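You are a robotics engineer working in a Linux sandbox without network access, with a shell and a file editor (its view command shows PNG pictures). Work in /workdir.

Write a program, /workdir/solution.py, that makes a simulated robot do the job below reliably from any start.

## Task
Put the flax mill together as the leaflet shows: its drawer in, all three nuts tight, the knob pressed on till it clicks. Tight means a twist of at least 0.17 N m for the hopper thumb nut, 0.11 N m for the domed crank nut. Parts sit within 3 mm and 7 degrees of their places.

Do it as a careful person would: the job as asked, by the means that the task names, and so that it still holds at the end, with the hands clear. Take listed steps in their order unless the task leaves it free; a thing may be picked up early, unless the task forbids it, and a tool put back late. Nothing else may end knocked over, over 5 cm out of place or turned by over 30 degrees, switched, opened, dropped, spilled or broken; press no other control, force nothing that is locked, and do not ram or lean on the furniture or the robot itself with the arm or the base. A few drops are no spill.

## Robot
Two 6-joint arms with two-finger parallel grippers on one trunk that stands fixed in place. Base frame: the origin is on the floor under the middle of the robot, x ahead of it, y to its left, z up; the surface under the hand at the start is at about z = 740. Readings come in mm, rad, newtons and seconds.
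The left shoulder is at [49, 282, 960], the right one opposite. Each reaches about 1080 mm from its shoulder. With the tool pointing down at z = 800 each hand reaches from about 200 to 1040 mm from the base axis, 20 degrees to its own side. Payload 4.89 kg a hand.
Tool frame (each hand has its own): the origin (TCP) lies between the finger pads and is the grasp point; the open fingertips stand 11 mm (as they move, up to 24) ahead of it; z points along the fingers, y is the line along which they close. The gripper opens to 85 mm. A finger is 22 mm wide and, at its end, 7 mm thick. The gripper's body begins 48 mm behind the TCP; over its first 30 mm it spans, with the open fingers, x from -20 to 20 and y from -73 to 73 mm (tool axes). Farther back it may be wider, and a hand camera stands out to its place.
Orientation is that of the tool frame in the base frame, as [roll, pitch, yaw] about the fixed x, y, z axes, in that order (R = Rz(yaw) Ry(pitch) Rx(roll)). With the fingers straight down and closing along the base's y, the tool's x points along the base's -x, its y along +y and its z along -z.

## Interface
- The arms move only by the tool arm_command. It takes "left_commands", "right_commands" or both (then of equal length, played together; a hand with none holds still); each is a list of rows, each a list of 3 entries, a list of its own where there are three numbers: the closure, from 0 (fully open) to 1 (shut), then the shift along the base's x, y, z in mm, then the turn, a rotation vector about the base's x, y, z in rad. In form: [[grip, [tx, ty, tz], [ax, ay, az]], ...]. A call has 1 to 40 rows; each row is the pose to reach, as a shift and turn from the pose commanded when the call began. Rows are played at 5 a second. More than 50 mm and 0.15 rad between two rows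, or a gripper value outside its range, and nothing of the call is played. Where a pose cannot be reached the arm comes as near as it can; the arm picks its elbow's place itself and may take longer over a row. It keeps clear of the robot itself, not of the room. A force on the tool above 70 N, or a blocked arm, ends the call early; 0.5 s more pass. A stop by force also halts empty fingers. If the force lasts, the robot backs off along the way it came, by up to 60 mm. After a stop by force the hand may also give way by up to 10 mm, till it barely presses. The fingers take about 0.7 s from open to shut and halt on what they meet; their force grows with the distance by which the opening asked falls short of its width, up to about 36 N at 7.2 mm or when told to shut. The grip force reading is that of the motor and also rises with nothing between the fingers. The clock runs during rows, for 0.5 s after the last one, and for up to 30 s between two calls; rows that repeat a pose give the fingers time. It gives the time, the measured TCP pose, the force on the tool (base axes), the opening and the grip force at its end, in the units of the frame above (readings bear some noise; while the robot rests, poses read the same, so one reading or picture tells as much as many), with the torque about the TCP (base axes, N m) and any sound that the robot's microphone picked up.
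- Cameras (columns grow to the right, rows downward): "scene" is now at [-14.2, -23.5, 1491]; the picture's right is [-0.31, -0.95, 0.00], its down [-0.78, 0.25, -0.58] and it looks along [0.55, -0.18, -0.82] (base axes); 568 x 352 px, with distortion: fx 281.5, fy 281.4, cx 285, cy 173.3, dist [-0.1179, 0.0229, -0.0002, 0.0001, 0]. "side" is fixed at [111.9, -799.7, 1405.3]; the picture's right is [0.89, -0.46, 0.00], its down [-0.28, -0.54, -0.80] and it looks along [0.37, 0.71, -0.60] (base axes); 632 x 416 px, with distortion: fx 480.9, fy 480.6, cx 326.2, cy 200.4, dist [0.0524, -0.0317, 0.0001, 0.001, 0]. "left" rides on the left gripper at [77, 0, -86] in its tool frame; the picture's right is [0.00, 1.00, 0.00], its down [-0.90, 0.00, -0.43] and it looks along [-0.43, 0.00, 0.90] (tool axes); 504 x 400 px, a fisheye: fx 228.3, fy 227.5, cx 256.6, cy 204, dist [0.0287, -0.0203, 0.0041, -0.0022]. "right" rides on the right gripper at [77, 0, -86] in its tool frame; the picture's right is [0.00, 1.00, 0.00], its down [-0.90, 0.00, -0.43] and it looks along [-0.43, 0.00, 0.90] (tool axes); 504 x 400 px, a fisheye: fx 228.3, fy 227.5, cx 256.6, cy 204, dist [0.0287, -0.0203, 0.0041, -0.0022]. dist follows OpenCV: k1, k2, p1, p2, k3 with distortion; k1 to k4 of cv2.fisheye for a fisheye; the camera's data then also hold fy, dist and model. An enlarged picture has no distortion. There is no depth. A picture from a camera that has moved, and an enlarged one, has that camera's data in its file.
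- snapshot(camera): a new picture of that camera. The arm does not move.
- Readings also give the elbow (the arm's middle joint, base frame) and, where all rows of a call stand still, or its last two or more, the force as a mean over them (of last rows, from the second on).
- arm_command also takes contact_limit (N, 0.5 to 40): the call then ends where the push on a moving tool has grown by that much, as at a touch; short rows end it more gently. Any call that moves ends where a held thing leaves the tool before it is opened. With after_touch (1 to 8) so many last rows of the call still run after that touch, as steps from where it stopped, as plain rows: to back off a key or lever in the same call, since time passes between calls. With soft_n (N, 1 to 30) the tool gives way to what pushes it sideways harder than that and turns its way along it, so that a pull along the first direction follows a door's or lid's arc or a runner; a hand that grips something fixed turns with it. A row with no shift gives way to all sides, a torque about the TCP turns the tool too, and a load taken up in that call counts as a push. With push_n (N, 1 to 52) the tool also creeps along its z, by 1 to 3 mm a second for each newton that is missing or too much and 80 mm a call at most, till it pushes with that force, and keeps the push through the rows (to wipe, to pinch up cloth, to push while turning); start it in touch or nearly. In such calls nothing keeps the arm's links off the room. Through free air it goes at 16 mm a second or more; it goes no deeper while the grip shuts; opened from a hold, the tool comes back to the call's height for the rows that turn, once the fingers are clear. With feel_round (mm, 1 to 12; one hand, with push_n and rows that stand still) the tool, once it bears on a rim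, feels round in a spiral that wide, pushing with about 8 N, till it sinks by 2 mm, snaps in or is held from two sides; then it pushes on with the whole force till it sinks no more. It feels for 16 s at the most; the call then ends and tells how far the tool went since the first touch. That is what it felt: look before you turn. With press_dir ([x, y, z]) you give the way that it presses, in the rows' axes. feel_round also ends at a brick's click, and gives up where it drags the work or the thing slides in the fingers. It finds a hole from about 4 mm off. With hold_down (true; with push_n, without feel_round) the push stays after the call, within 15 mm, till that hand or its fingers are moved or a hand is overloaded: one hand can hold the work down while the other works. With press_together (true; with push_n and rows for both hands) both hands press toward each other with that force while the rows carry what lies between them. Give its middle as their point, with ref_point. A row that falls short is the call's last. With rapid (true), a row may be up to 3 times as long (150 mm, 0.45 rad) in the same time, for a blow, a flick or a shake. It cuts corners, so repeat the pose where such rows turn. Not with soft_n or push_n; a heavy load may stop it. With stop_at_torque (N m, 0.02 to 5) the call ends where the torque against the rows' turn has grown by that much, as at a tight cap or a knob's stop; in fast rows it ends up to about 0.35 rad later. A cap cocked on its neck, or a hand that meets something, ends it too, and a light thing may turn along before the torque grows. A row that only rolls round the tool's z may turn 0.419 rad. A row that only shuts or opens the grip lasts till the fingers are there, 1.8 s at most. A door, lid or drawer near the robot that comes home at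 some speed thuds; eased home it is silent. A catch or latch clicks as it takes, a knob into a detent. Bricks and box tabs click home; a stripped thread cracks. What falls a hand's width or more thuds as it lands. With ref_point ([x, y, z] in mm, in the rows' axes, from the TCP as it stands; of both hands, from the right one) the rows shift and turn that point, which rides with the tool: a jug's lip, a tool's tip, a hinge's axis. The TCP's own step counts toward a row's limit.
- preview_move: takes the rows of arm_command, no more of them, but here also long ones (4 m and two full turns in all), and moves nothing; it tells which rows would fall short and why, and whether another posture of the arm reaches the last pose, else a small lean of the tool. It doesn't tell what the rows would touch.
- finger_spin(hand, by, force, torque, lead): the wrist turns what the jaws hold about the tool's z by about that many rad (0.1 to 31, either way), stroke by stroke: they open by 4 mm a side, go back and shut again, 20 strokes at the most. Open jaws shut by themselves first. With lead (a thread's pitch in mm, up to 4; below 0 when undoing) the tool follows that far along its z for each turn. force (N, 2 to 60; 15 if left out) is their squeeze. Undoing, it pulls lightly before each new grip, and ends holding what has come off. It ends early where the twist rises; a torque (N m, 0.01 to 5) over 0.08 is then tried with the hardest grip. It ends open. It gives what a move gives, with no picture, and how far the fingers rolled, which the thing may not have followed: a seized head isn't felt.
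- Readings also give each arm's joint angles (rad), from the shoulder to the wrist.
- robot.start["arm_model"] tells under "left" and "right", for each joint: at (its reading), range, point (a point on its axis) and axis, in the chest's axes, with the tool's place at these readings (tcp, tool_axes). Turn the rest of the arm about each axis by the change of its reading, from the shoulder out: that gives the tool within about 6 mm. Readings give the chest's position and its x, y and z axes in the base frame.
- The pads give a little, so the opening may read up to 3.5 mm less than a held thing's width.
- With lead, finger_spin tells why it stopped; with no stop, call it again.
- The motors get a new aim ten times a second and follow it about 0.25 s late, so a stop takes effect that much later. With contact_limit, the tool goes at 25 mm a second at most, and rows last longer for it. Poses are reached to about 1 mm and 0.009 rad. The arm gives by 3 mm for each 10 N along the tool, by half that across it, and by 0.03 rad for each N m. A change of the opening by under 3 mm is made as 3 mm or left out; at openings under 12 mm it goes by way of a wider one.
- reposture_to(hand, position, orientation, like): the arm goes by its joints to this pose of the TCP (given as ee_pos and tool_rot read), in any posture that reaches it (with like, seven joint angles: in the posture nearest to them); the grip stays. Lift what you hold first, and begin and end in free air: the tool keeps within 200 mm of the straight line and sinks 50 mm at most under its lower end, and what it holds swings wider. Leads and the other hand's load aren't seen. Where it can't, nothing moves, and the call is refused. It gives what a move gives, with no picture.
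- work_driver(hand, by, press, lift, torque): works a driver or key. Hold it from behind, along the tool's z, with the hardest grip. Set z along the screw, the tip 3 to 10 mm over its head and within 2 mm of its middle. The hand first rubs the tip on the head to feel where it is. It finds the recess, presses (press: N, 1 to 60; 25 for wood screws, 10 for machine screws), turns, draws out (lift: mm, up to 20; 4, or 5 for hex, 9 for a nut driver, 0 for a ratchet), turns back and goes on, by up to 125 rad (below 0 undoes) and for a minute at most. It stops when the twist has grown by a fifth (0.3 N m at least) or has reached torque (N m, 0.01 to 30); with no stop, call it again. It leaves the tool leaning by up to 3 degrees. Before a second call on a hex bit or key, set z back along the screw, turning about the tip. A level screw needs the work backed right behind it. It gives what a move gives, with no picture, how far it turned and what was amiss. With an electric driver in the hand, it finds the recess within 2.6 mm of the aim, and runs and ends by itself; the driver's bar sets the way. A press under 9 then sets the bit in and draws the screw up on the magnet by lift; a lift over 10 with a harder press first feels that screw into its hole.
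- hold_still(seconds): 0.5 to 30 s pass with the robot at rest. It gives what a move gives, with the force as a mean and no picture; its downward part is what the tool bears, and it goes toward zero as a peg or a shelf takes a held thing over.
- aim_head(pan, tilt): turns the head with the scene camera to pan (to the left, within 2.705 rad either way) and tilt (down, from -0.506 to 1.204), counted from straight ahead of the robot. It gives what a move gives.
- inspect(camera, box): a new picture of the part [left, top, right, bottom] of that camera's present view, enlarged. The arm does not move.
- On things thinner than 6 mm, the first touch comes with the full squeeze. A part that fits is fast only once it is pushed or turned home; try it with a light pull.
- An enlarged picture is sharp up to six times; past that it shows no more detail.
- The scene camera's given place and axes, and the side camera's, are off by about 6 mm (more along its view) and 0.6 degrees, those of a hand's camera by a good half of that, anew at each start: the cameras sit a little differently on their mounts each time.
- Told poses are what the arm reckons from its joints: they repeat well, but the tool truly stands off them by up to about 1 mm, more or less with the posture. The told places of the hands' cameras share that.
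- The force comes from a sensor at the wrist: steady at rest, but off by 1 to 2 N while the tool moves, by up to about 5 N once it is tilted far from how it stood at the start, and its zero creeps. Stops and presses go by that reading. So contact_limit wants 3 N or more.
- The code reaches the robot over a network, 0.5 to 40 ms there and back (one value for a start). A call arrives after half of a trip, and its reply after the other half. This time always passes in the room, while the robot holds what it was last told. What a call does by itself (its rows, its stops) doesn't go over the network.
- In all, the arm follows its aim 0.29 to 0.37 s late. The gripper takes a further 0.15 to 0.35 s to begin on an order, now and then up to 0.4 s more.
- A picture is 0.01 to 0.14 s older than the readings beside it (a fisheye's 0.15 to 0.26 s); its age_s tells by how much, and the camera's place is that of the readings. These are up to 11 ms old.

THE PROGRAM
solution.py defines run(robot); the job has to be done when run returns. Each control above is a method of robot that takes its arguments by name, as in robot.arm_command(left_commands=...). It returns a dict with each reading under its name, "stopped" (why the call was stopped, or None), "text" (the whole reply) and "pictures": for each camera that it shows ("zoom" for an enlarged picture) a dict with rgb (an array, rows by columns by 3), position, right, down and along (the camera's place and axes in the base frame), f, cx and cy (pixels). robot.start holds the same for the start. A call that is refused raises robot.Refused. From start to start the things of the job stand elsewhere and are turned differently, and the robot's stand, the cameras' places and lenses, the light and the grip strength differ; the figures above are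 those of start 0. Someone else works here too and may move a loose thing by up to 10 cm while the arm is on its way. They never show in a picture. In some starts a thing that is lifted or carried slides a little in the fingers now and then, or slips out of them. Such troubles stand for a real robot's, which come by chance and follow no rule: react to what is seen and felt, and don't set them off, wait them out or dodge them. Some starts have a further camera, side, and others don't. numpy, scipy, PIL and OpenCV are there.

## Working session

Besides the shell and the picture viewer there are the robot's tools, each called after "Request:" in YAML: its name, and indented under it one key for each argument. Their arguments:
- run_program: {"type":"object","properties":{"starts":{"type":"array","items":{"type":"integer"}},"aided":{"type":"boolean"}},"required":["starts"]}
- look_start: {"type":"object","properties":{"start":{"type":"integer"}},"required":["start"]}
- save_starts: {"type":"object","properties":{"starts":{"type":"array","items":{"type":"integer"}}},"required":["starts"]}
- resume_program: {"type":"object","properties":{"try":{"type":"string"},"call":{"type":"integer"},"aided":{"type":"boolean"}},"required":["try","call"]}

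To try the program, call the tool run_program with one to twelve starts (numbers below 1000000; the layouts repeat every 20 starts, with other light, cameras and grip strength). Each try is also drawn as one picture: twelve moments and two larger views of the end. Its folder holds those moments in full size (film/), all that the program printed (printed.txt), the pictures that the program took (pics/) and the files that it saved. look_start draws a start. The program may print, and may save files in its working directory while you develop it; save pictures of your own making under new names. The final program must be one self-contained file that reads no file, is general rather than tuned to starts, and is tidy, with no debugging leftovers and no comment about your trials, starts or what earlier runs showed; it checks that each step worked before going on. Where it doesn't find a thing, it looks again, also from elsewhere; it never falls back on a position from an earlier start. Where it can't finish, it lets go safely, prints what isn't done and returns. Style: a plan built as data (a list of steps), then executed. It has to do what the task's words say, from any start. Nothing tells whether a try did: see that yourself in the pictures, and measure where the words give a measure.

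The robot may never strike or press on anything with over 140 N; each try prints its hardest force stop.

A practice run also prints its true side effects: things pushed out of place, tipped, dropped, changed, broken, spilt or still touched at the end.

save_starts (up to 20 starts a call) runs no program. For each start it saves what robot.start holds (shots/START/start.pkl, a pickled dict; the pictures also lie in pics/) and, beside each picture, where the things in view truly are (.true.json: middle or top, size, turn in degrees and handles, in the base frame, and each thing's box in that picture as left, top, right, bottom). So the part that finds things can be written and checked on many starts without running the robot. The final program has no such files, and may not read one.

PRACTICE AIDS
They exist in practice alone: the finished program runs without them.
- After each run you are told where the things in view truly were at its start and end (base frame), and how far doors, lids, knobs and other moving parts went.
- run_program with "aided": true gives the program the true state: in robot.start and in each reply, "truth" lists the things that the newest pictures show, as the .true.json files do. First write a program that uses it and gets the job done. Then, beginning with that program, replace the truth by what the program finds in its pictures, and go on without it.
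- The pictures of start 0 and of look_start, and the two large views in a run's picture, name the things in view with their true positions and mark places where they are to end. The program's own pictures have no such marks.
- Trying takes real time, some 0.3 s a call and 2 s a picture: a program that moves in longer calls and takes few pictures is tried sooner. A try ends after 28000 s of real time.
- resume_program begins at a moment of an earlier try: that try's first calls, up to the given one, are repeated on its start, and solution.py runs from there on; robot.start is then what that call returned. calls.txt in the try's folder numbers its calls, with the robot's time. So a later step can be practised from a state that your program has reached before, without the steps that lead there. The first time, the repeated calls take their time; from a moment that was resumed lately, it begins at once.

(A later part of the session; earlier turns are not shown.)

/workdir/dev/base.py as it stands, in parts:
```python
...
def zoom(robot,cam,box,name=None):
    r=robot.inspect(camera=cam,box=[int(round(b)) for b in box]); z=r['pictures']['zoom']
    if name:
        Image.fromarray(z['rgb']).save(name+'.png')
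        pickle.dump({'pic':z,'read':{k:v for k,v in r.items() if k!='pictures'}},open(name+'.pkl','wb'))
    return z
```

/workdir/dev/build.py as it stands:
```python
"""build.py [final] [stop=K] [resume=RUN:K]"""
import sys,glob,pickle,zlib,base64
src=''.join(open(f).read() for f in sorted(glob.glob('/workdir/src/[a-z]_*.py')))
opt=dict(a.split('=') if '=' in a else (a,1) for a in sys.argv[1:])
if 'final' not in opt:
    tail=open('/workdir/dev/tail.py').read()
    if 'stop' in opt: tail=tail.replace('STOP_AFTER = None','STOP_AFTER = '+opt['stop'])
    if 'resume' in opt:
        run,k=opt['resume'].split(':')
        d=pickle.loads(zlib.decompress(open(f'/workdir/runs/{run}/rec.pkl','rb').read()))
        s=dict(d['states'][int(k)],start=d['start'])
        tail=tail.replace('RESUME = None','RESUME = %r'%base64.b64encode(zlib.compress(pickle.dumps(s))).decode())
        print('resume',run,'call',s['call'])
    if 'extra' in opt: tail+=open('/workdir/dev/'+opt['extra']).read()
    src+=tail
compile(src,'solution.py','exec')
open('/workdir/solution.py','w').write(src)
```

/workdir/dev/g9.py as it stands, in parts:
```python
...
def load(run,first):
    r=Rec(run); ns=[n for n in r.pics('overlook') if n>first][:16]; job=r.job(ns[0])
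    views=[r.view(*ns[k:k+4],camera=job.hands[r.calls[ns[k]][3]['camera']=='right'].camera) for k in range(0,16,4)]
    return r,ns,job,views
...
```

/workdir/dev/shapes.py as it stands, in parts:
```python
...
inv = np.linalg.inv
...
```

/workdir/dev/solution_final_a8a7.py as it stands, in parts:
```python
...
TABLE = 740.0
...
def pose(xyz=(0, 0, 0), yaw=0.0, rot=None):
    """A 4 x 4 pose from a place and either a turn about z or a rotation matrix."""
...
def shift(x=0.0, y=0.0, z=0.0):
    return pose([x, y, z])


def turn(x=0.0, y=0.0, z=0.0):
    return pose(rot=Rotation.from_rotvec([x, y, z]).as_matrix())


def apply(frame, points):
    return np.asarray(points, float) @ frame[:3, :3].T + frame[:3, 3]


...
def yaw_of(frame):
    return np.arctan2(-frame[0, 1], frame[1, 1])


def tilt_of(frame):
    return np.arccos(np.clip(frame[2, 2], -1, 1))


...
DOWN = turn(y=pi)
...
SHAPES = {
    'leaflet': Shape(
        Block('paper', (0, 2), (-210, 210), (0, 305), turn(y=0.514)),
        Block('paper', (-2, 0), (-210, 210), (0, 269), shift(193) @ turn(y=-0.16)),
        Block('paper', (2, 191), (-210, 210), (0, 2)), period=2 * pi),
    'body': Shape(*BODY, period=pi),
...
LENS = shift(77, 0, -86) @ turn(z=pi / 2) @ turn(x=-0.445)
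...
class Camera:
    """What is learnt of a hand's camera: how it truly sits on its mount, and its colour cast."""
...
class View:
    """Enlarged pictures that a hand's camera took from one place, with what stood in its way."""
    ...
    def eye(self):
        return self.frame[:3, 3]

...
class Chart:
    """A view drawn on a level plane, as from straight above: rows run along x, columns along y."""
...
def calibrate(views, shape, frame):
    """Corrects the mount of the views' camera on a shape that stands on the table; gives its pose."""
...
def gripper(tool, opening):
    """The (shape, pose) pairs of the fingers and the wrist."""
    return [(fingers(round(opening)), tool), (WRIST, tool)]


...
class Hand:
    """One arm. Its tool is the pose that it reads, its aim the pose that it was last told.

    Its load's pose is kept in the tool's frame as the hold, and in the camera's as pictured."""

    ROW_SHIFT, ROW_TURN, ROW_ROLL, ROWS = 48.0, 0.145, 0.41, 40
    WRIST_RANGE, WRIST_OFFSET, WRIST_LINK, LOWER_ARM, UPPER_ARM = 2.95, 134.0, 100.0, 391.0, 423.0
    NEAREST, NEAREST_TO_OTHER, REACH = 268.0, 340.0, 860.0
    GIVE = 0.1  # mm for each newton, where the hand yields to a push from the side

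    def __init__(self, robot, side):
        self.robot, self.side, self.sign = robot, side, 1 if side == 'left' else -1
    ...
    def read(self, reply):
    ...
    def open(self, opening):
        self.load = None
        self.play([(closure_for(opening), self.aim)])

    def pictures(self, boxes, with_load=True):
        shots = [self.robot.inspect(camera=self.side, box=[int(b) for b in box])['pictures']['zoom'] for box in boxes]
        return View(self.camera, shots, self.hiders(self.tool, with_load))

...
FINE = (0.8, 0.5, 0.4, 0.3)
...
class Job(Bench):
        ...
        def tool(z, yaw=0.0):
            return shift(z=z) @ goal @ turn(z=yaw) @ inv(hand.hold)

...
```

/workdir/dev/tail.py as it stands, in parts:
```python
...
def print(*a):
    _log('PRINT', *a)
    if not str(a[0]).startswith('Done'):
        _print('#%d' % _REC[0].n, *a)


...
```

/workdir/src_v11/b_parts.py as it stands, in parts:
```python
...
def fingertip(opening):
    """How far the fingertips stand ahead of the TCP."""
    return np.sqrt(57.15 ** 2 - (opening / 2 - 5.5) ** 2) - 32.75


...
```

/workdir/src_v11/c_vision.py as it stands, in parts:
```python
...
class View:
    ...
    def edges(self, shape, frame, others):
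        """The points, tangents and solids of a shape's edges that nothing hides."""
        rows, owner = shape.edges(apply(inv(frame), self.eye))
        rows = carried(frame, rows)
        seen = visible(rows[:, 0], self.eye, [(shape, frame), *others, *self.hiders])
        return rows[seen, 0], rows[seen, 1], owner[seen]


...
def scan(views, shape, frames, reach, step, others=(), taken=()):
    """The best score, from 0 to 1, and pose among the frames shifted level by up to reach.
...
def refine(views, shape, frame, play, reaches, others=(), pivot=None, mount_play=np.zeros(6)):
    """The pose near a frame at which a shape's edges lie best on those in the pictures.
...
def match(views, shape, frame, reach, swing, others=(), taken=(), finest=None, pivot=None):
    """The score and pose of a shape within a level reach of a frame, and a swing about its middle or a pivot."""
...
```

View /workdir/dev/m_1061.png

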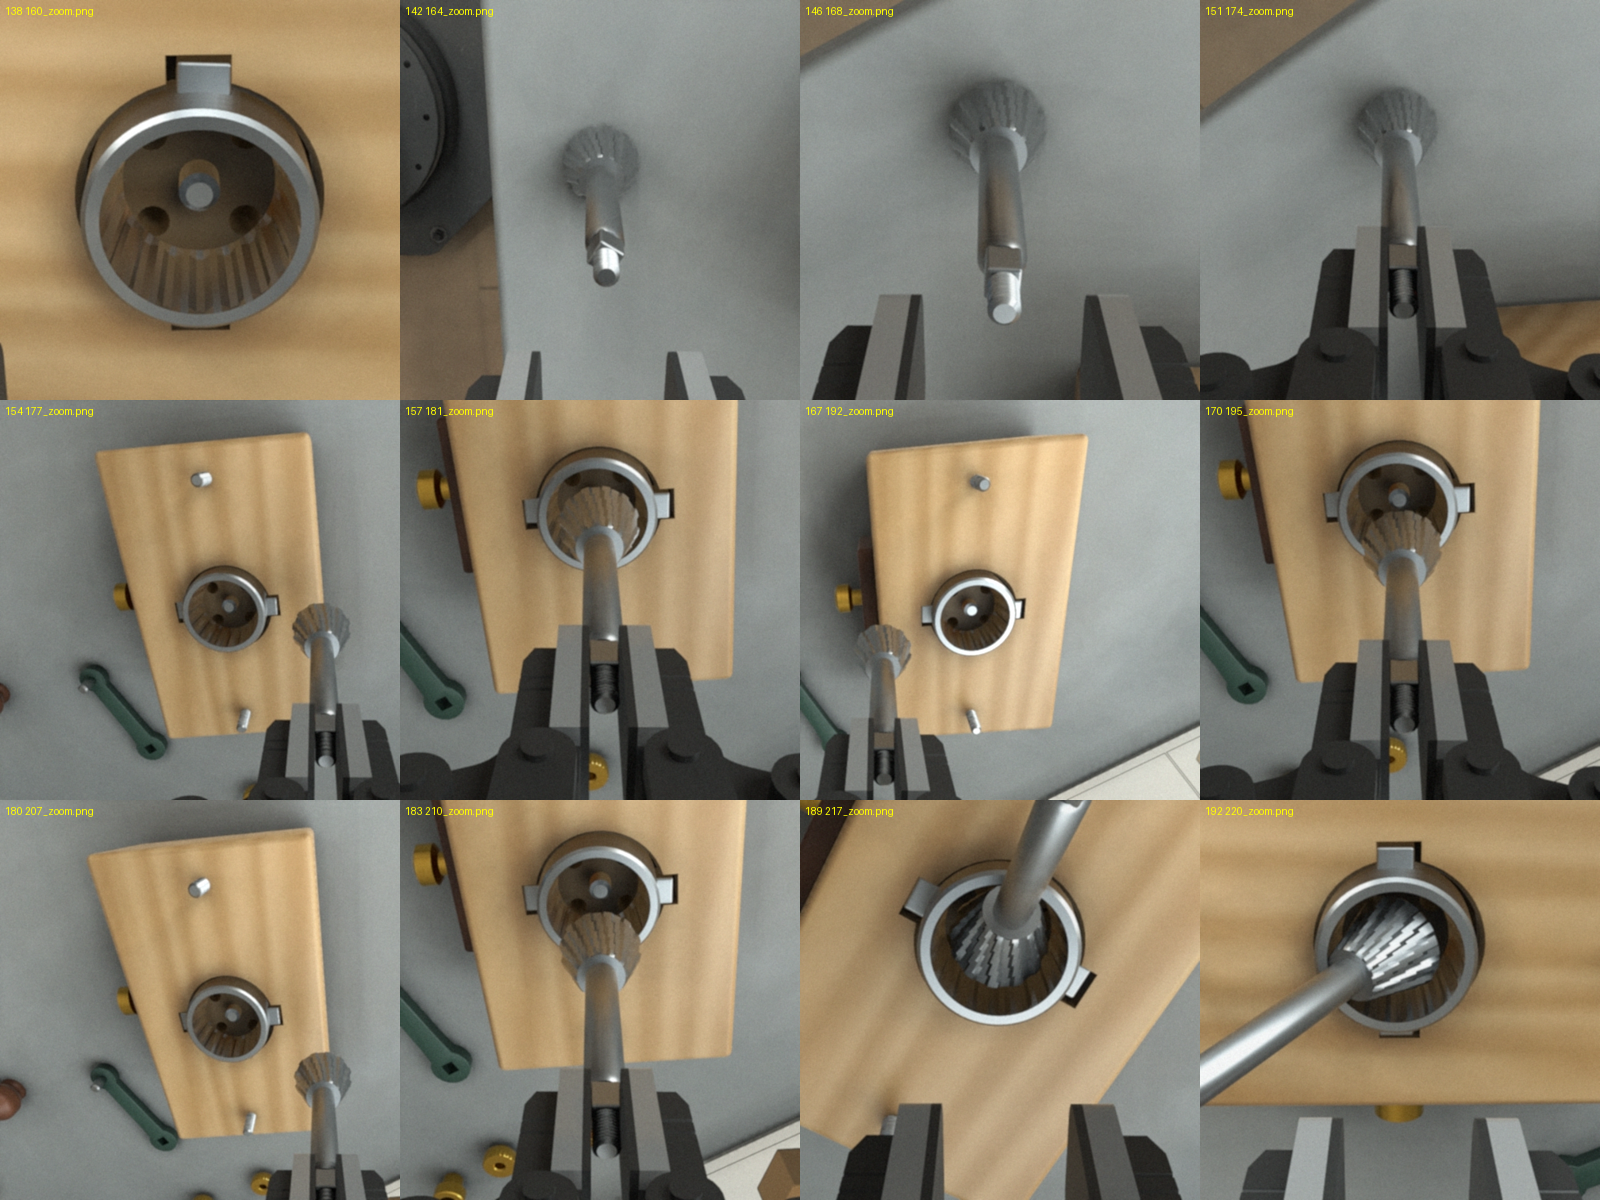

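```bash
cd /workdir && printf '\n\nATTEMPTS = 1\n' > dev/x_one.py && python3 dev/build.py stop=4 extra=x_one.py
```

```text
(no output)
```

Request:
run_program:
  starts: [1061,1067]
  aided: true

```text
start 1061: the program ran to its end; ended at 108 s after 80 calls; force stops 0; side effects: none; picture: runs/058_start1061/film.png
truly, at the start (base frame, mm): mill body middle [515.0, 80.0, 789.0], turned -29.0 degrees; burr ring middle [670.0, 185.0, 751.0], turned -139.0 degrees; burr spindle middle [336.0, 88.0, 792.0], turned -121.0 degrees; mill hopper middle [617.0, 332.0, 766.0], turned -65.0 degrees; flanged bush middle [668.0, -143.0, 751.0], turned -117.0 degrees; hopper cover middle [380.0, -94.0, 744.0], turned 114.0 degrees; spacer collar middle [526.0, -264.0, 745.0], turned -103.0 degrees; mill crank middle [549.0, -68.0, 752.0], turned 175.0 degrees; meal drawer middle [439.0, 302.0, 761.0], turned 94.0 degrees; hopper thumb nut middle [674.0, -29.0, 747.0], turned -19.0 degrees; hopper thumb nut middle [664.0, -97.0, 747.0], turned 57.0 degrees; domed crank nut middle [463.0, -85.0, 749.0], turned -130.0 degrees; crank knob middle [480.0, -143.0, 756.0], turned 58.0 degrees; leaflet middle [842.0, 40.0, 873.0], turned -88.0 degrees
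truly, at the end (base frame, mm): mill body middle [515.0, 80.0, 789.0], turned -29.0 degrees; burr ring middle [670.0, 185.0, 751.0], turned -139.0 degrees; burr spindle middle [336.0, 88.0, 792.0], turned -121.0 degrees; mill hopper middle [617.0, 332.0, 766.0], turned -65.0 degrees; flanged bush middle [668.0, -143.0, 751.0], turned -117.0 degrees; hopper cover middle [380.0, -94.0, 744.0], turned 114.0 degrees; spacer collar middle [526.0, -264.0, 745.0], turned -103.0 degrees; mill crank middle [549.0, -68.0, 752.0], turned 175.0 degrees; meal drawer middle [439.0, 302.0, 761.0], turned 94.0 degrees; hopper thumb nut middle [674.0, -29.0, 747.0], turned -19.0 degrees; hopper thumb nut middle [664.0, -97.0, 747.0], turned 57.0 degrees; domed crank nut middle [467.0, -85.0, 749.0], turned -118.0 degrees; crank knob middle [480.0, -143.0, 756.0], turned 58.0 degrees; orange ring cup middle [390.0, -770.0, 754.0], turned -90.0 degrees; pink ring cup middle [495.0, -770.0, 754.0], turned -90.0 degrees
#69 Trying to start the drawer in its slot: the domed nut has left the fingers.
#80 Not done: start the drawer in its slot; push the drawer home; seat the burr ring; stand the spindle in the ring; put the hopper on; start the first thumb nut; tighten the first thumb nut; start the second thumb nut; tighten the second thumb nut; put the flanged bush in; put the cover on; put the spacer collar on; put the crank on; start the domed nut; tighten the domed nut; set the knob on its pin; swing the crank to where the leaflet shows it; press the knob till it clicks; level the crank; take the hands away.
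last step 1 calls 80 clock 108.3 MB 199

start 1067: the program ran to its end; ended at 241 s after 181 calls; force stops 0; side effects: none; picture: runs/058_start1067/film.png
truly, at the start (base frame, mm): mill body middle [514.0, -50.0, 789.0], turned 95.0 degrees; burr ring middle [260.0, 188.0, 751.0], turned 162.0 degrees; burr spindle middle [369.0, 38.0, 792.0], turned -159.0 degrees; mill hopper middle [425.0, 181.0, 766.0], turned -99.0 degrees; flanged bush middle [363.0, -255.0, 751.0], turned -13.0 degrees; hopper cover middle [451.0, -302.0, 744.0], turned 7.0 degrees; spacer collar middle [254.0, -192.0, 745.0], turned 88.0 degrees; mill crank middle [548.0, 210.0, 752.0], turned -48.0 degrees; meal drawer middle [274.0, 366.0, 761.0], turned -175.0 degrees; hopper thumb nut middle [371.0, -151.0, 747.0], turned -29.0 degrees; hopper thumb nut middle [520.0, 137.0, 747.0], turned -15.0 degrees; domed crank nut middle [477.0, -176.0, 749.0], turned 35.0 degrees; crank knob middle [344.0, -17.0, 756.0], turned -156.0 degrees; leaflet middle [743.0, 63.0, 873.0], turned -91.0 degrees
truly, at the end (base frame, mm): mill body middle [445.0, -56.0, 789.0], turned 95.0 degrees; burr ring middle [446.0, -57.0, 819.0], turned -83.0 degrees; burr spindle middle [445.0, -57.0, 860.0], turned -138.0 degrees; mill hopper middle [425.0, 181.0, 766.0], turned -99.0 degrees; flanged bush middle [363.0, -255.0, 751.0], turned -13.0 degrees; hopper cover middle [451.0, -302.0, 744.0], turned 7.0 degrees; spacer collar middle [254.0, -192.0, 745.0], turned 88.0 degrees; mill crank middle [548.0, 210.0, 752.0], turned -48.0 degrees; meal drawer middle [465.0, -55.0, 773.0], turned 95.0 degrees; hopper thumb nut middle [371.0, -151.0, 747.0], turned -29.0 degrees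; hopper thumb nut middle [520.0, 137.0, 747.0], turned -15.0 degrees; domed crank nut middle [477.0, -176.0, 749.0], turned 35.0 degrees; crank knob middle [344.0, -17.0, 756.0], turned -156.0 degrees; leaflet middle [743.0, 63.0, 873.0], turned -91.0 degrees
last step 4 calls 181 clock 240.6 MB 236
```

```bash
cd /workdir; sed -n '/STEP 4/,$p' runs/058_start1061/log.txt | cut -c1-250 | head -90; cat src/c_vision.py | sed -n 1,215p
```

```text
# ---------------------------------------------------------------- seeing

# A colour is a region of (log red/green, log green/blue), counted from the table's: a line
# between two ends, and how far from that line it may stray.
COLOURS = {
    'wood': ((0.15, 0.19), (0.26, 0.38), 0.05),
    'brass': ((0.15, 0.5), (0.3, 1.0), 0.1),
    'brown': ((0.2, 0.06), (0.42, 0.22), 0.05),
    'green': ((-0.12, 0.03), (-0.3, 0.11), 0.04),
    'steel': ((-0.02, -0.03), (0.03, 0.03), 0.05),
    'paper': ((0.0, 0.0), (0.07, 0.13), 0.06),
}
DIRECTIONS = 12


def chroma(colours):
    return -np.diff(colours, axis=-1)


def likeness(hues, colour):
    """From 0 to 1, how like a named colour the hues are."""
    a, b, stray = map(np.float32, COLOURS[colour])
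    along = np.clip((hues - a) @ (b - a) / ((b - a) @ (b - a)), 0, 1)
    return np.exp(-0.5 * ((hues - a - along[..., None] * (b - a)) ** 2).sum(-1) / stray ** 2)


class Camera:
    """What is learnt of a hand's camera: how it truly sits on its mount, and its colour cast."""

    def __init__(self):
        self.mount, self.cast = np.eye(4), np.zeros(2, np.float32)


class View:
    """Enlarged pictures that a hand's camera took from one place, with what stood in its way."""

    def __init__(self, camera, pictures, hiders):
        first = pictures[0]
        axes = Rotation.from_matrix(np.stack([first['right'], first['down'], first['along']], 1))
        self.camera, self.pictures, self.hiders = camera, pictures, hiders
        self.told = pose(first['position'], rot=axes.as_matrix())

    @property
    def frame(self):
        return self.told @ self.camera.mount

    @property
    def eye(self):
        return self.frame[:3, 3]

    def grain(self, point):
        """The size of a pixel at a point."""
        return max(apply(inv(self.frame), point)[2], 1.0) / np.median([p['f'] for p in self.pictures])

    def colours(self, points, step):
        """The log colours at a 2-D array of points about step apart, and which are in the pictures."""
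        local = apply(inv(self.frame), points).astype(np.float32)
        rays = local[..., :2] / np.maximum(local[..., 2:], 1.0)
        total, weights = np.zeros(points.shape, np.float32), np.full(points.shape[:2], 1e-6, np.float32)
        for picture in self.pictures:
            size = np.float32(picture['rgb'].shape[1::-1])
            pixels = rays * np.float32(picture['f']) + np.float32([picture['cx'], picture['cy']])
            weight = np.clip(np.minimum(pixels, size - 1 - pixels).min(-1), 0, None) ** 2
            if weight.any():
                blur = max(1.0, round(step * picture['f'] / max(np.median(local[..., 2]), 1.0)) / 2)
                logs = cv2.GaussianBlur(np.log(picture['rgb'].astype(np.float32) + 12), (0, 0), blur)
                seen = cv2.remap(logs, pixels, None, cv2.INTER_CUBIC, borderMode=cv2.BORDER_REPLICATE)
                total += seen * weight[..., None]
                weights += weight
        return total / weights[..., None], weights > 0.01

    def flattened(self, points, height):
        """Where points seem to lie on a level plane."""
        eye = self.eye
        return eye[:2] + (points[..., :2] - eye[:2]) * (eye[2] - height) / np.maximum(eye[2] - points[..., 2:], 20)

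    def edges(self, shape, frame, others):
        """The points, tangents and solids of a shape's edges that nothing hides."""
        rows, owner = shape.edges(apply(inv(frame), self.eye))
        rows = carried(frame, rows)
        seen = visible(rows[:, 0], self.eye, [(shape, frame), *others, *self.hiders])
        return rows[seen, 0], rows[seen, 1], owner[seen]


class Chart:
    """A view drawn on a level plane, as from straight above: rows run along x, columns along y."""

    def __init__(self, view, low, high, height, step):
        self.view, self.low, self.height, self.step = view, np.array(low, float), height, step
        x, y = np.meshgrid(*[np.arange(a, b + step, step) for a, b in zip(low, high)], indexing='ij')
        self.places = np.stack([x, y, 0 * x + height], -1)
        colours, covered = view.colours(self.places, step)
        self.known = cv2.erode(covered.astype(np.uint8), np.ones((7, 7))) > 0
        self.hues = chroma(colours) - view.camera.cast
        colours = cv2.GaussianBlur(colours, (0, 0), 0.7)
        dx, dy = cv2.Sobel(colours, -1, 0, 1) / 8, cv2.Sobel(colours, -1, 1, 0) / 8
        self.xx, self.xy, self.yy = [(a * b).sum(2) * self.known for a, b in ((dx, dx), (dx, dy), (dy, dy))]
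        self.slope = np.sqrt(self.xx + self.yy)

    def cells(self, points):
        return np.round((self.view.flattened(points, self.height) - self.low) / self.step).astype(np.int32)

    def covered_by(self, bodies):
        """The cells in which (shape, pose) pairs show."""
        mask = np.zeros(self.known.shape, np.uint8)
        for shape, frame in bodies:
            for k in set(shape.owner):
                corners = self.cells(apply(frame, shape.points[shape.owner == k]))[:, ::-1]
                cv2.fillConvexPoly(mask, cv2.convexHull(corners), 1)
        return cv2.dilate(mask, np.ones((2 * max(2, round(4 / self.step)) + 1,) * 2)) > 0

    def evidence(self, colours):
        """For each colour and direction, how clearly each cell shows such an edge of that colour."""
        a = np.arange(DIRECTIONS, dtype=np.float32)[:, None, None] * np.float32(pi / DIRECTIONS)
        across = np.sqrt(abs(self.xx * np.cos(a) ** 2 + self.xy * np.sin(2 * a) + self.yy * np.sin(a) ** 2))
        sharp = np.maximum(across - np.roll(across, DIRECTIONS // 2, 0), 0)
        sharp /= cv2.dilate(self.slope, np.ones((5, 5))) + 0.025
        span = np.ones((2 * max(2, int(1.2 / self.step)) + 1,) * 2)
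        return np.stack([sharp * (0.15 + 0.85 * cv2.dilate(likeness(self.hues, c), span)) for c in colours])


def scan(views, shape, frames, reach, step, others=(), taken=()):
    """The best score, from 0 to 1, and pose among the frames shifted level by up to reach.

    The others may hide the shape; what the taken ones cover in a picture is no evidence."""
    n = int(np.ceil(reach / step))
    shifts = np.arange(-n, n + 1) * step
    colours = sorted({s.colour for s in shape.solids})
    colour_of = np.array([colours.index(s.colour) for s in shape.solids])
    totals = np.zeros((len(frames), len(shifts), len(shifts)), np.float32)
    counts = np.zeros_like(totals)
    height = apply(frames[0], shape.middle)[2]
    most = 0
    for view in views:
        edges = [view.edges(shape, frame, others) for frame in frames]
        points = np.vstack([e[0] for e in edges])
        if not len(points):
            continue
        corners = np.array([[-1, -1, 0], [1, 1, 0]])[:, None] * (n + 6) * step
        flat = view.flattened(points + corners, height)
        chart = Chart(view, flat[0].min(0), flat[1].max(0), height, step)
        usable = chart.known & ~chart.covered_by([*taken, *view.hiders] if taken else [])
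        if not usable.any():
            continue
        evidence = chart.evidence(colours) * usable
        most = max(most, len(points) / len(frames))
        for total, count, (points, tangents, owner) in zip(totals, counts, edges):
            run = view.flattened(points + 0.1 * tangents, height) - view.flattened(points, height)
            way = np.round(np.arctan2(run[:, 0], -run[:, 1]) * DIRECTIONS / pi).astype(int) % DIRECTIONS
            cells = chart.cells(points[:, None] + np.outer(shifts, [1, 1, 0]))
            rows, columns = cells[:, :, None, 0], cells[:, None, :, 1]
            total += evidence[colour_of[owner, None, None], way[:, None, None], rows, columns].sum(0)
            count += usable[rows, columns].sum(0)
    scores = totals / (np.maximum((counts + counts.mean(0)) / 2, 0.6 * most) + 0.1 * most + 3)
    k, i, j = np.unravel_index(scores.argmax(), scores.shape)
    return float(scores[k, i, j]), shift(shifts[i], shifts[j]) @ frames[k]


def nearest_edges(view, points, normals, reach, step):
    """How far along its normal each point lies from an edge in the picture, and how sure that is."""
    t = np.arange(-np.ceil(reach / step) - 1.5, np.ceil(reach / step) + 1.6, 0.5) * step
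    colours, covered = view.colours(points[:, None] + t[:, None] * normals[:, None], step)
    slope, t = norm(colours[:, 2:] - colours[:, :-2], axis=2), t[2:-2]
    before, here, after = slope[:, :-2], slope[:, 1:-1], slope[:, 2:]
    merit = (here > before) * (here >= after) * here / (here + 0.04) * np.exp(-1.4 * (t / reach) ** 2)
    best = np.arange(len(points)), merit.argmax(1)
    a, b, c = before[best], here[best], after[best]
    offset = t[best[1]] + step * np.clip(0.25 * (a - c) / np.minimum(a - 2 * b + c, -1e-9), -0.5, 0.5)
    return offset, (merit[best] > 0) * covered.all(1) * np.clip((b - 0.008) / (b + 0.04), 0, 1)


def nudge(amounts):
    return shift(*amounts[:3]) @ turn(*amounts[3:])


def refine(views, shape, frame, play, reaches, others=(), pivot=None, mount_play=np.zeros(6)):
    """The pose near a frame at which a shape's edges lie best on those in the pictures.

    The plays tell how far the shape, and the camera on its mount, may shift along and turn about
    their axes; the shape's are those of the pivot, if given. The camera is corrected in place."""
    pivot = frame if pivot is None else pivot
    offside = inv(pivot) @ frame
    stiffness = np.diag(1 / (np.r_[play, mount_play] + 1e-6) ** 2)
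    moved = np.zeros(12)
    for reach in reaches:
        rows = []
        for view in views:
            points, tangents, owner = view.edges(shape, frame, others)
            if len(points):
                grain = view.grain(points.mean(0))
                normals = unit(np.cross(tangents, points - view.eye))
                offset, sure = nearest_edges(view, points, normals, max(reach, 2 * grain), grain)
                effects = []
                for origin, sign in ((pivot, 1), (view.frame, -1)):
                    n = sign * normals @ origin[:3, :3]
                    effects += [n, np.cross(apply(inv(origin), points), n)]
                spread = np.full(len(points), max(0.35 * reach, 0.8 * grain))
                rows.append(np.column_stack(effects + [offset, sure * shape.trust[owner], spread]))
        if not rows:
            break
        effect, (offset, sure, spread) = np.vstack(rows)[:, :12], np.vstack(rows)[:, 12:].T
        change = np.zeros(12)
        for _ in range(6):
            weighted = effect.T * sure / (1 + ((offset - effect @ change) / spread) ** 2) ** 2 / (3 * spread) ** 2
            change = np.linalg.solve(weighted @ effect + stiffness, weighted @ offset - stiffness @ moved)
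        moved += change
        pivot = pivot @ nudge(change[:6])
        frame = pivot @ offside
        if np.any(mount_play):
            views[0].camera.mount = views[0].camera.mount @ nudge(change[6:])
    return frame
```

```bash
cd /workdir && sed -n 215,310p src/c_vision.py | grep -n "def \|class " ; grep -n "LENS\b.*=\|'spindle'" src/a_geometry.py src/b_parts.py; cat runs/057_start1061/pics/181_zoom.json | tr -d '\n ' | cut -c1-600; echo; cat > dev/rp.py <<'EOF'
import sys,glob,json,numpy as np
from PIL import Image
src=''.join(open(f).read() for f in sorted(glob.glob(sys.argv[1]+'/[a-z]_*.py'))) if len(sys.argv)>1 else open('/workdir/dev/solution_final_a8a7.py').read()
exec(compile(src,'s','exec'))
np.set_printoptions(precision=2,suppress=True,linewidth=200)
def loader(run):
    files=sorted(glob.glob(f'/workdir/runs/{run}/pics/*zoom.png'))
    calls=[int(l.split()[0]) for l in open(f'/workdir/runs/{run}/calls.txt') if 'inspect' in l]
    m=dict(zip(calls,files))
    def pic(n):
        d=json.load(open(m[n][:-3]+'json')); d['rgb']=np.array(Image.open(m[n]).convert('RGB')); return d
    return pic
def view(cam,pics,opening=85,extra=()):
    v=View(cam,pics,[]); v.tool=v.told@inv(LENS); v.hiders=gripper(v.tool,opening)[:1]+list(extra); return v
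def fmt(F): return '%s y%.1f t%.1f'%(F[:3,3],np.degrees(yaw_of(F)),np.degrees(tilt_of(F)))
EOF
cat > dev/rp1.py <<'EOF'
exec(open('/workdir/dev/rp.py').read())
pic=loader('057_start1061')
cam=Camera()
for ids in ([5,6,7,8],[17,18,19,20]):
    v=view(cam,[pic(i) for i in ids]); print(v.tool[:3,3])
    chart = Chart(v, v.eye[:2] - [120, 220], v.eye[:2] + [220, 220], TABLE, 4)
    cam.cast = cam.cast + np.median(chart.hues[chart.known], 0)
body=pose([515,80,740],np.radians(-29))
vs=[view(cam,[pic(i)]) for i in (29,32,35,38)]
body=calibrate(vs,SHAPES['body'],body); print(fmt(body),cam.mount[:3,3])
for i in (142,146,151,154,157,167,170,180,183,189,192):
    v=view(cam,[pic(i)]); print(i,fmt(v.tool@DOWN), pic(i)['f'])
import pickle; pickle.dump((cam.mount,cam.cast,body),open('/workdir/dev/rp1.pkl','wb'))
EOF
time python3 dev/rp1.py
```

```text
2:def match(views, shape, frame, reach, swing, others=(), taken=(), finest=None, pivot=None):
17:def best_of(found):
22:def calibrate(views, shape, frame):
41:class Survey:
46:    def __init__(self, views):
60:    def from_edge(self, points):
66:    def spots(self, shape, taken, most, floor=TABLE):
83:    def nearest(self, place):
88:    def test(self, thing, place, taken, floor=TABLE):
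src/b_parts.py:66:    'spindle': Shape(
src/b_parts.py:122:LENS = shift(77, 0, -86) @ turn(z=pi / 2) @ turn(x=-0.445)
src/b_parts.py:142:    'spindle': Grip(85.5, 6.6, tuple(np.arange(4) * pi / 2)),
src/b_parts.py:161:    'spindle': [((0, 0, 38), 10, AROUND), ((0, 0, 76), 10, AROUND)],
src/b_parts.py:177:    'spindle': [(0, 1.68)],
{"position":[452.2,122.4,1036.0],"right":[0.5589,0.8292,-0.0006],"down":[0.749,-0.5046,0.4295],"along":[0.3558,-0.2405,-0.9031],"f":787.6,"cx":240.5,"cy":226.5,"age_s":0.248}

[ 520.97  239.15 1190.97]
[ 660.6   149.47 1190.59]
[515.45  78.72 740.  ] y-29.1 t0.0 [-3.32  2.15 -9.39]
142 [336.35  66.12 883.14] y-90.0 t0.3 818.6
146 [337.84  85.93 876.72] y-27.6 t0.1 1053.2
151 [337.6   85.93 850.63] y-34.4 t0.1 780.7
154 [545.14 121.01 964.1 ] y-34.0 t0.1 571.4
157 [515.94  79.37 949.92] y-34.0 t0.1 787.6
167 [487.97  36.89 965.59] y-34.1 t3.2 561.7
170 [517.47  78.53 950.72] y-33.6 t3.2 775.2
180 [543.39 122.48 970.55] y-34.1 t10.2 548.9
183 [514.2   81.35 955.69] y-34.1 t10.2 787.6
189 [516.2   79.25 951.13] y0.3 t0.2 1073.4
192 [516.    78.62 956.84] y-119.7 t0.1 1095.8
real	0m3.401s
user	0m3.217s
sys	0m0.227s
```

```bash
cd /workdir && sed -n 62,75p src/b_parts.py; sed -n 215,233p src/c_vision.py; cat > dev/rp2.py <<'EOF'
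exec(open('/workdir/dev/rp.py').read())
import pickle
pic=loader('057_start1061')
cam=Camera(); cam.mount,cam.cast,body=pickle.load(open('/workdir/dev/rp1.pkl','rb'))
shape=SHAPES['spindle']
v=view(cam,[pic(151)],6.6)
frame=pose([*v.tool[:2,3],740],yaw_of(v.tool))
s,frame=match([v],shape,frame,3,0.3); print(s,fmt(frame))
frame=refine([v],shape,frame,(2,2,0,0,0,0.05),FINE); print(fmt(frame))
hold=inv(v.tool)@frame; pictured=inv(v.frame)@frame
ps=scan([v],shape,[frame],0,0.3)[0]; print('pictured',ps,fmt(DOWN@hold))
first=pictured
def draw(v,frames):
    im=v.pictures[0]['rgb'].copy(); p=v.pictures[0]
    for F,c in zip(frames,[(0,255,0),(255,0,0),(0,0,255)]):
        pts=apply(inv(v.frame),v.edges(shape,F,[])[0])
        for u in pts[:,:2]/pts[:,2:]*p['f']+[p['cx'],p['cy']]: cv2.circle(im,(int(u[0]),int(u[1])),1,c,-1)
    return cv2.resize(im,(480,480))
ims=[draw(v,[frame])]
for i in (157,170,183):
    v=view(cam,[pic(i)],6.6)
    before,step=v.frame@pictured,0.3
    pads=v.tool@shift(z=fingertip(6.6)-5)
    frame=refine([v],shape,before,(0.3,0.4,0.3,0.002,0.01,0.003),FINE,pivot=pads)
    score=scan([v],shape,[frame],0,step)[0]
    print(i,'first',scan([v],shape,[v.frame@first],0,step)[0],'before',scan([v],shape,[before],0,step)[0],'refined',score,fmt(DOWN@inv(v.tool)@frame))
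    if score<0.8*ps:
        slides=[pads@shift(z=z)@turn(y=a)@inv(pads)@before for z in range(-2,13) for a in np.arange(-0.5,0.51,0.0625)]
        slid=scan([v],shape,slides,max(1.2,shape.radius/8),2*step)[1]
        slid=refine([v],shape,slid,(1,0.7,2,0.002,0.1,0.01),(1.5,1)+FINE,pivot=pads)
        ss=scan([v],shape,[slid],0,step)[0]
        print('   slid',ss,fmt(DOWN@inv(v.tool)@slid))
        if ss>1.25*score: frame,score=slid,ss
    ims.append(draw(v,[v.frame@first,frame]))
    pictured=inv(v.frame)@frame
Image.fromarray(np.hstack(ims)).save('/workdir/dev/m_1061.png')
EOF
time python3 dev/rp2.py
```

```text
        Block('green', (0, CRANK_ARM), (0, 7.3), (0.3, 8.5), turn(z=-0.02)),
        Block('green', (-3.83, 3.83), (-3.83, 3.83), (0, 8.5), hollow=True),
        Lathe('steel', [(3.45, 7.5, 0), (3.45, 24, 0), (2.4, 25)], shift(CRANK_ARM)), period=2 * pi),
    'ring': Shape(*RING_WALL, *RING_LUGS, period=pi),
    'spindle': Shape(
        Lathe('steel', [(13.9, 0.3), (13.9, 2, 0), (7.75, 22, 0), (5, 22.01, 0), (5, 84)]),
        socket('steel', 4.8, 10),
        Block('steel', (-3.3, 3.3), (-3.3, 3.3), (81, 93)),
        Lathe('steel', [(3, 92, 0), (3, 103, 0), (2.05, 104)]), period=pi / 2),
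    'knob': Shape(
        Lathe('brown', [(9.9, 0.3), (9.9, 3.8, 0), (7.7, 7.9, 0), (10.5, 13, 0), (13.8, 17.2, 0),
                        (13.8, 26, 0), (11.1, 30.7, 0), (5.5, 32.6, 0)]),
        socket('brown', 4.8, 16)),
    'collar': Shape(

def match(views, shape, frame, reach, swing, others=(), taken=(), finest=None, pivot=None):
    """The score and pose of a shape within a level reach of a frame, and a swing about its middle or a pivot."""
    grain = finest or max(0.25, 1.2 * min(v.grain(frame[:3, 3]) for v in views))
    step = max(grain, shape.radius / 35, reach / 45)
    swing = min(swing, shape.period / 2)
    while True:
        angle = min(1.6 * step / shape.radius, 0.15)
        n = int(swing / angle + 0.5)
        frames = [turn_about(frame, a * angle, pivot or shape.middle) for a in range(-n, n + 1)]
        score, frame = scan(views, shape, frames, reach, step, others, taken)
        if step <= grain and reach <= 4 * step:
            return score, frame
        reach, swing, step = 1.5 * step, min(swing, 1.2 * angle), max(step / 2.5, grain)


def best_of(found):
    """The best of some (score, pose) pairs."""
    return max(found, key=lambda pair: pair[0], default=(0, None))
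0.3865695595741272 [337.2   86.33 740.  ] y-34.8 t0.0
[336.86  86.42 740.  ] y-34.3 t0.0
pictured 0.3705422878265381 [  -0.79    0.13 -110.63] y0.2 t0.1
157 first 0.2547791004180908 before 0.2547791004180908 refined 0.26673221588134766 [  -1.21    0.09 -110.65] y0.2 t0.2
   slid 0.34437331557273865 [  -7.5     0.18 -111.75] y0.1 t3.6
170 first 0.2578132152557373 before 0.20469407737255096 refined 0.2012745589017868 [  -7.64    0.18 -111.75] y0.1 t3.7
   slid 0.29973137378692627 [   0.1     0.15 -112.14] y0.2 t0.3
183 first 0.2533414959907532 before 0.21341708302497864 refined 0.19874566793441772 [   0.15    0.06 -112.16] y0.2 t0.3
   slid 0.38589346408843994 [  -7.53    0.16 -112.84] y0.2 t4.5
real	0m3.647s
user	0m3.683s
sys	0m0.141s
```

View /workdir/dev/m_1061.png

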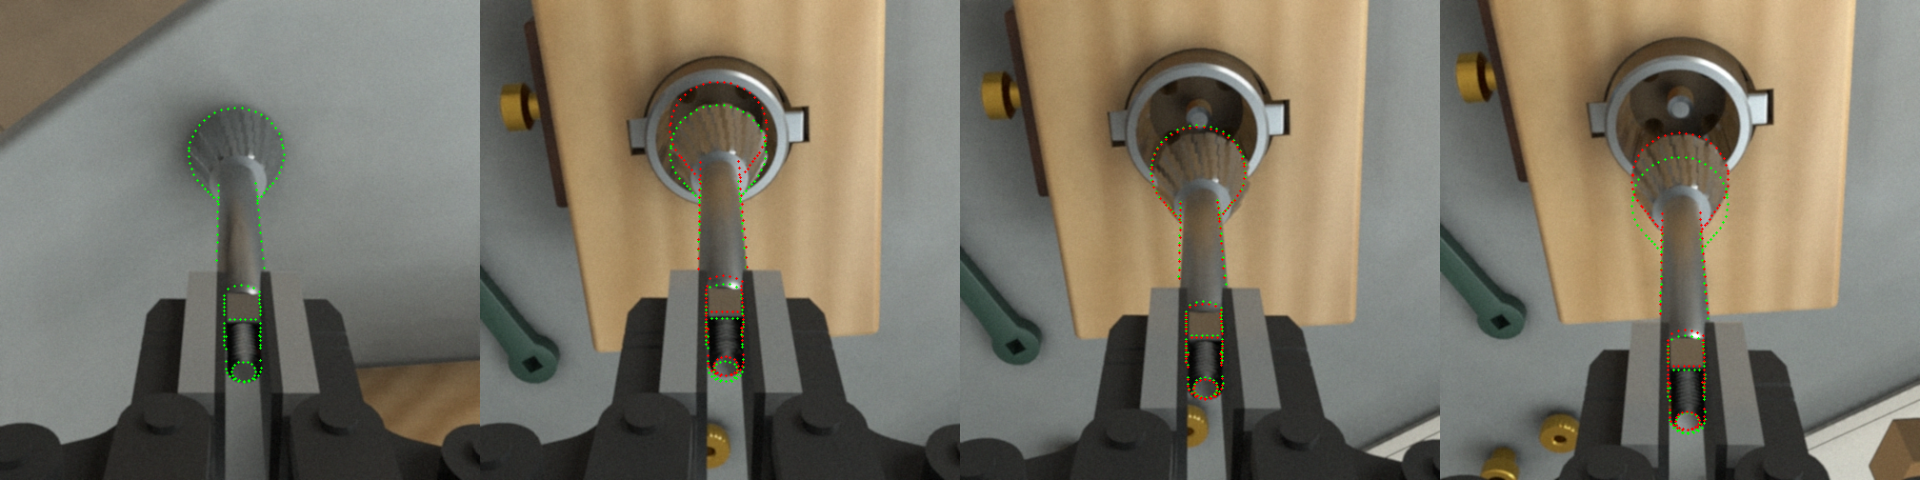

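```bash
cd /workdir && python3 - <<'EOF'
from PIL import Image, ImageDraw
import glob,json
def sheet(run,lo,hi,out,W=266,cols=6):
    files=sorted(glob.glob(f'runs/{run}/pics/*zoom.png'))
    L=[l.split() for l in open(f'runs/{run}/calls.txt')]
    calls=[int(l[0]) for l in L if l[3]=='inspect']; t={int(l[0]):l[1] for l in L}
    m=dict(zip(calls,files))
    ids=[c for c in calls if lo<=c<=hi and c-1 not in m and c+1 not in m]
    print(run,ids)
    ids=ids[:24]
    im=Image.new('RGB',(W*cols,W*((len(ids)+cols-1)//cols)))
    for k,i in enumerate(ids):
        p=Image.open(m[i]).convert('RGB').resize((W,W))
        ImageDraw.Draw(p).text((5,5),f'{i} t{t[i]}',fill=(255,0,0))
        im.paste(p,(k%cols*W,k//cols*W))
    im.save(out)
sheet('057_start1067',120,260,'dev/m_a.png')
sheet('057_start1066',110,480,'dev/m_b.png')
EOF
```

```text
057_start1067 [129, 133, 137, 142, 145, 148, 166, 169, 187, 190, 252, 255, 258]
057_start1066 [146, 149, 152, 155, 218, 221, 224, 227, 290, 293, 296, 299, 362, 365, 368, 371, 434, 437, 440, 443, 447, 451, 456, 459, 462, 468, 472, 476]
```

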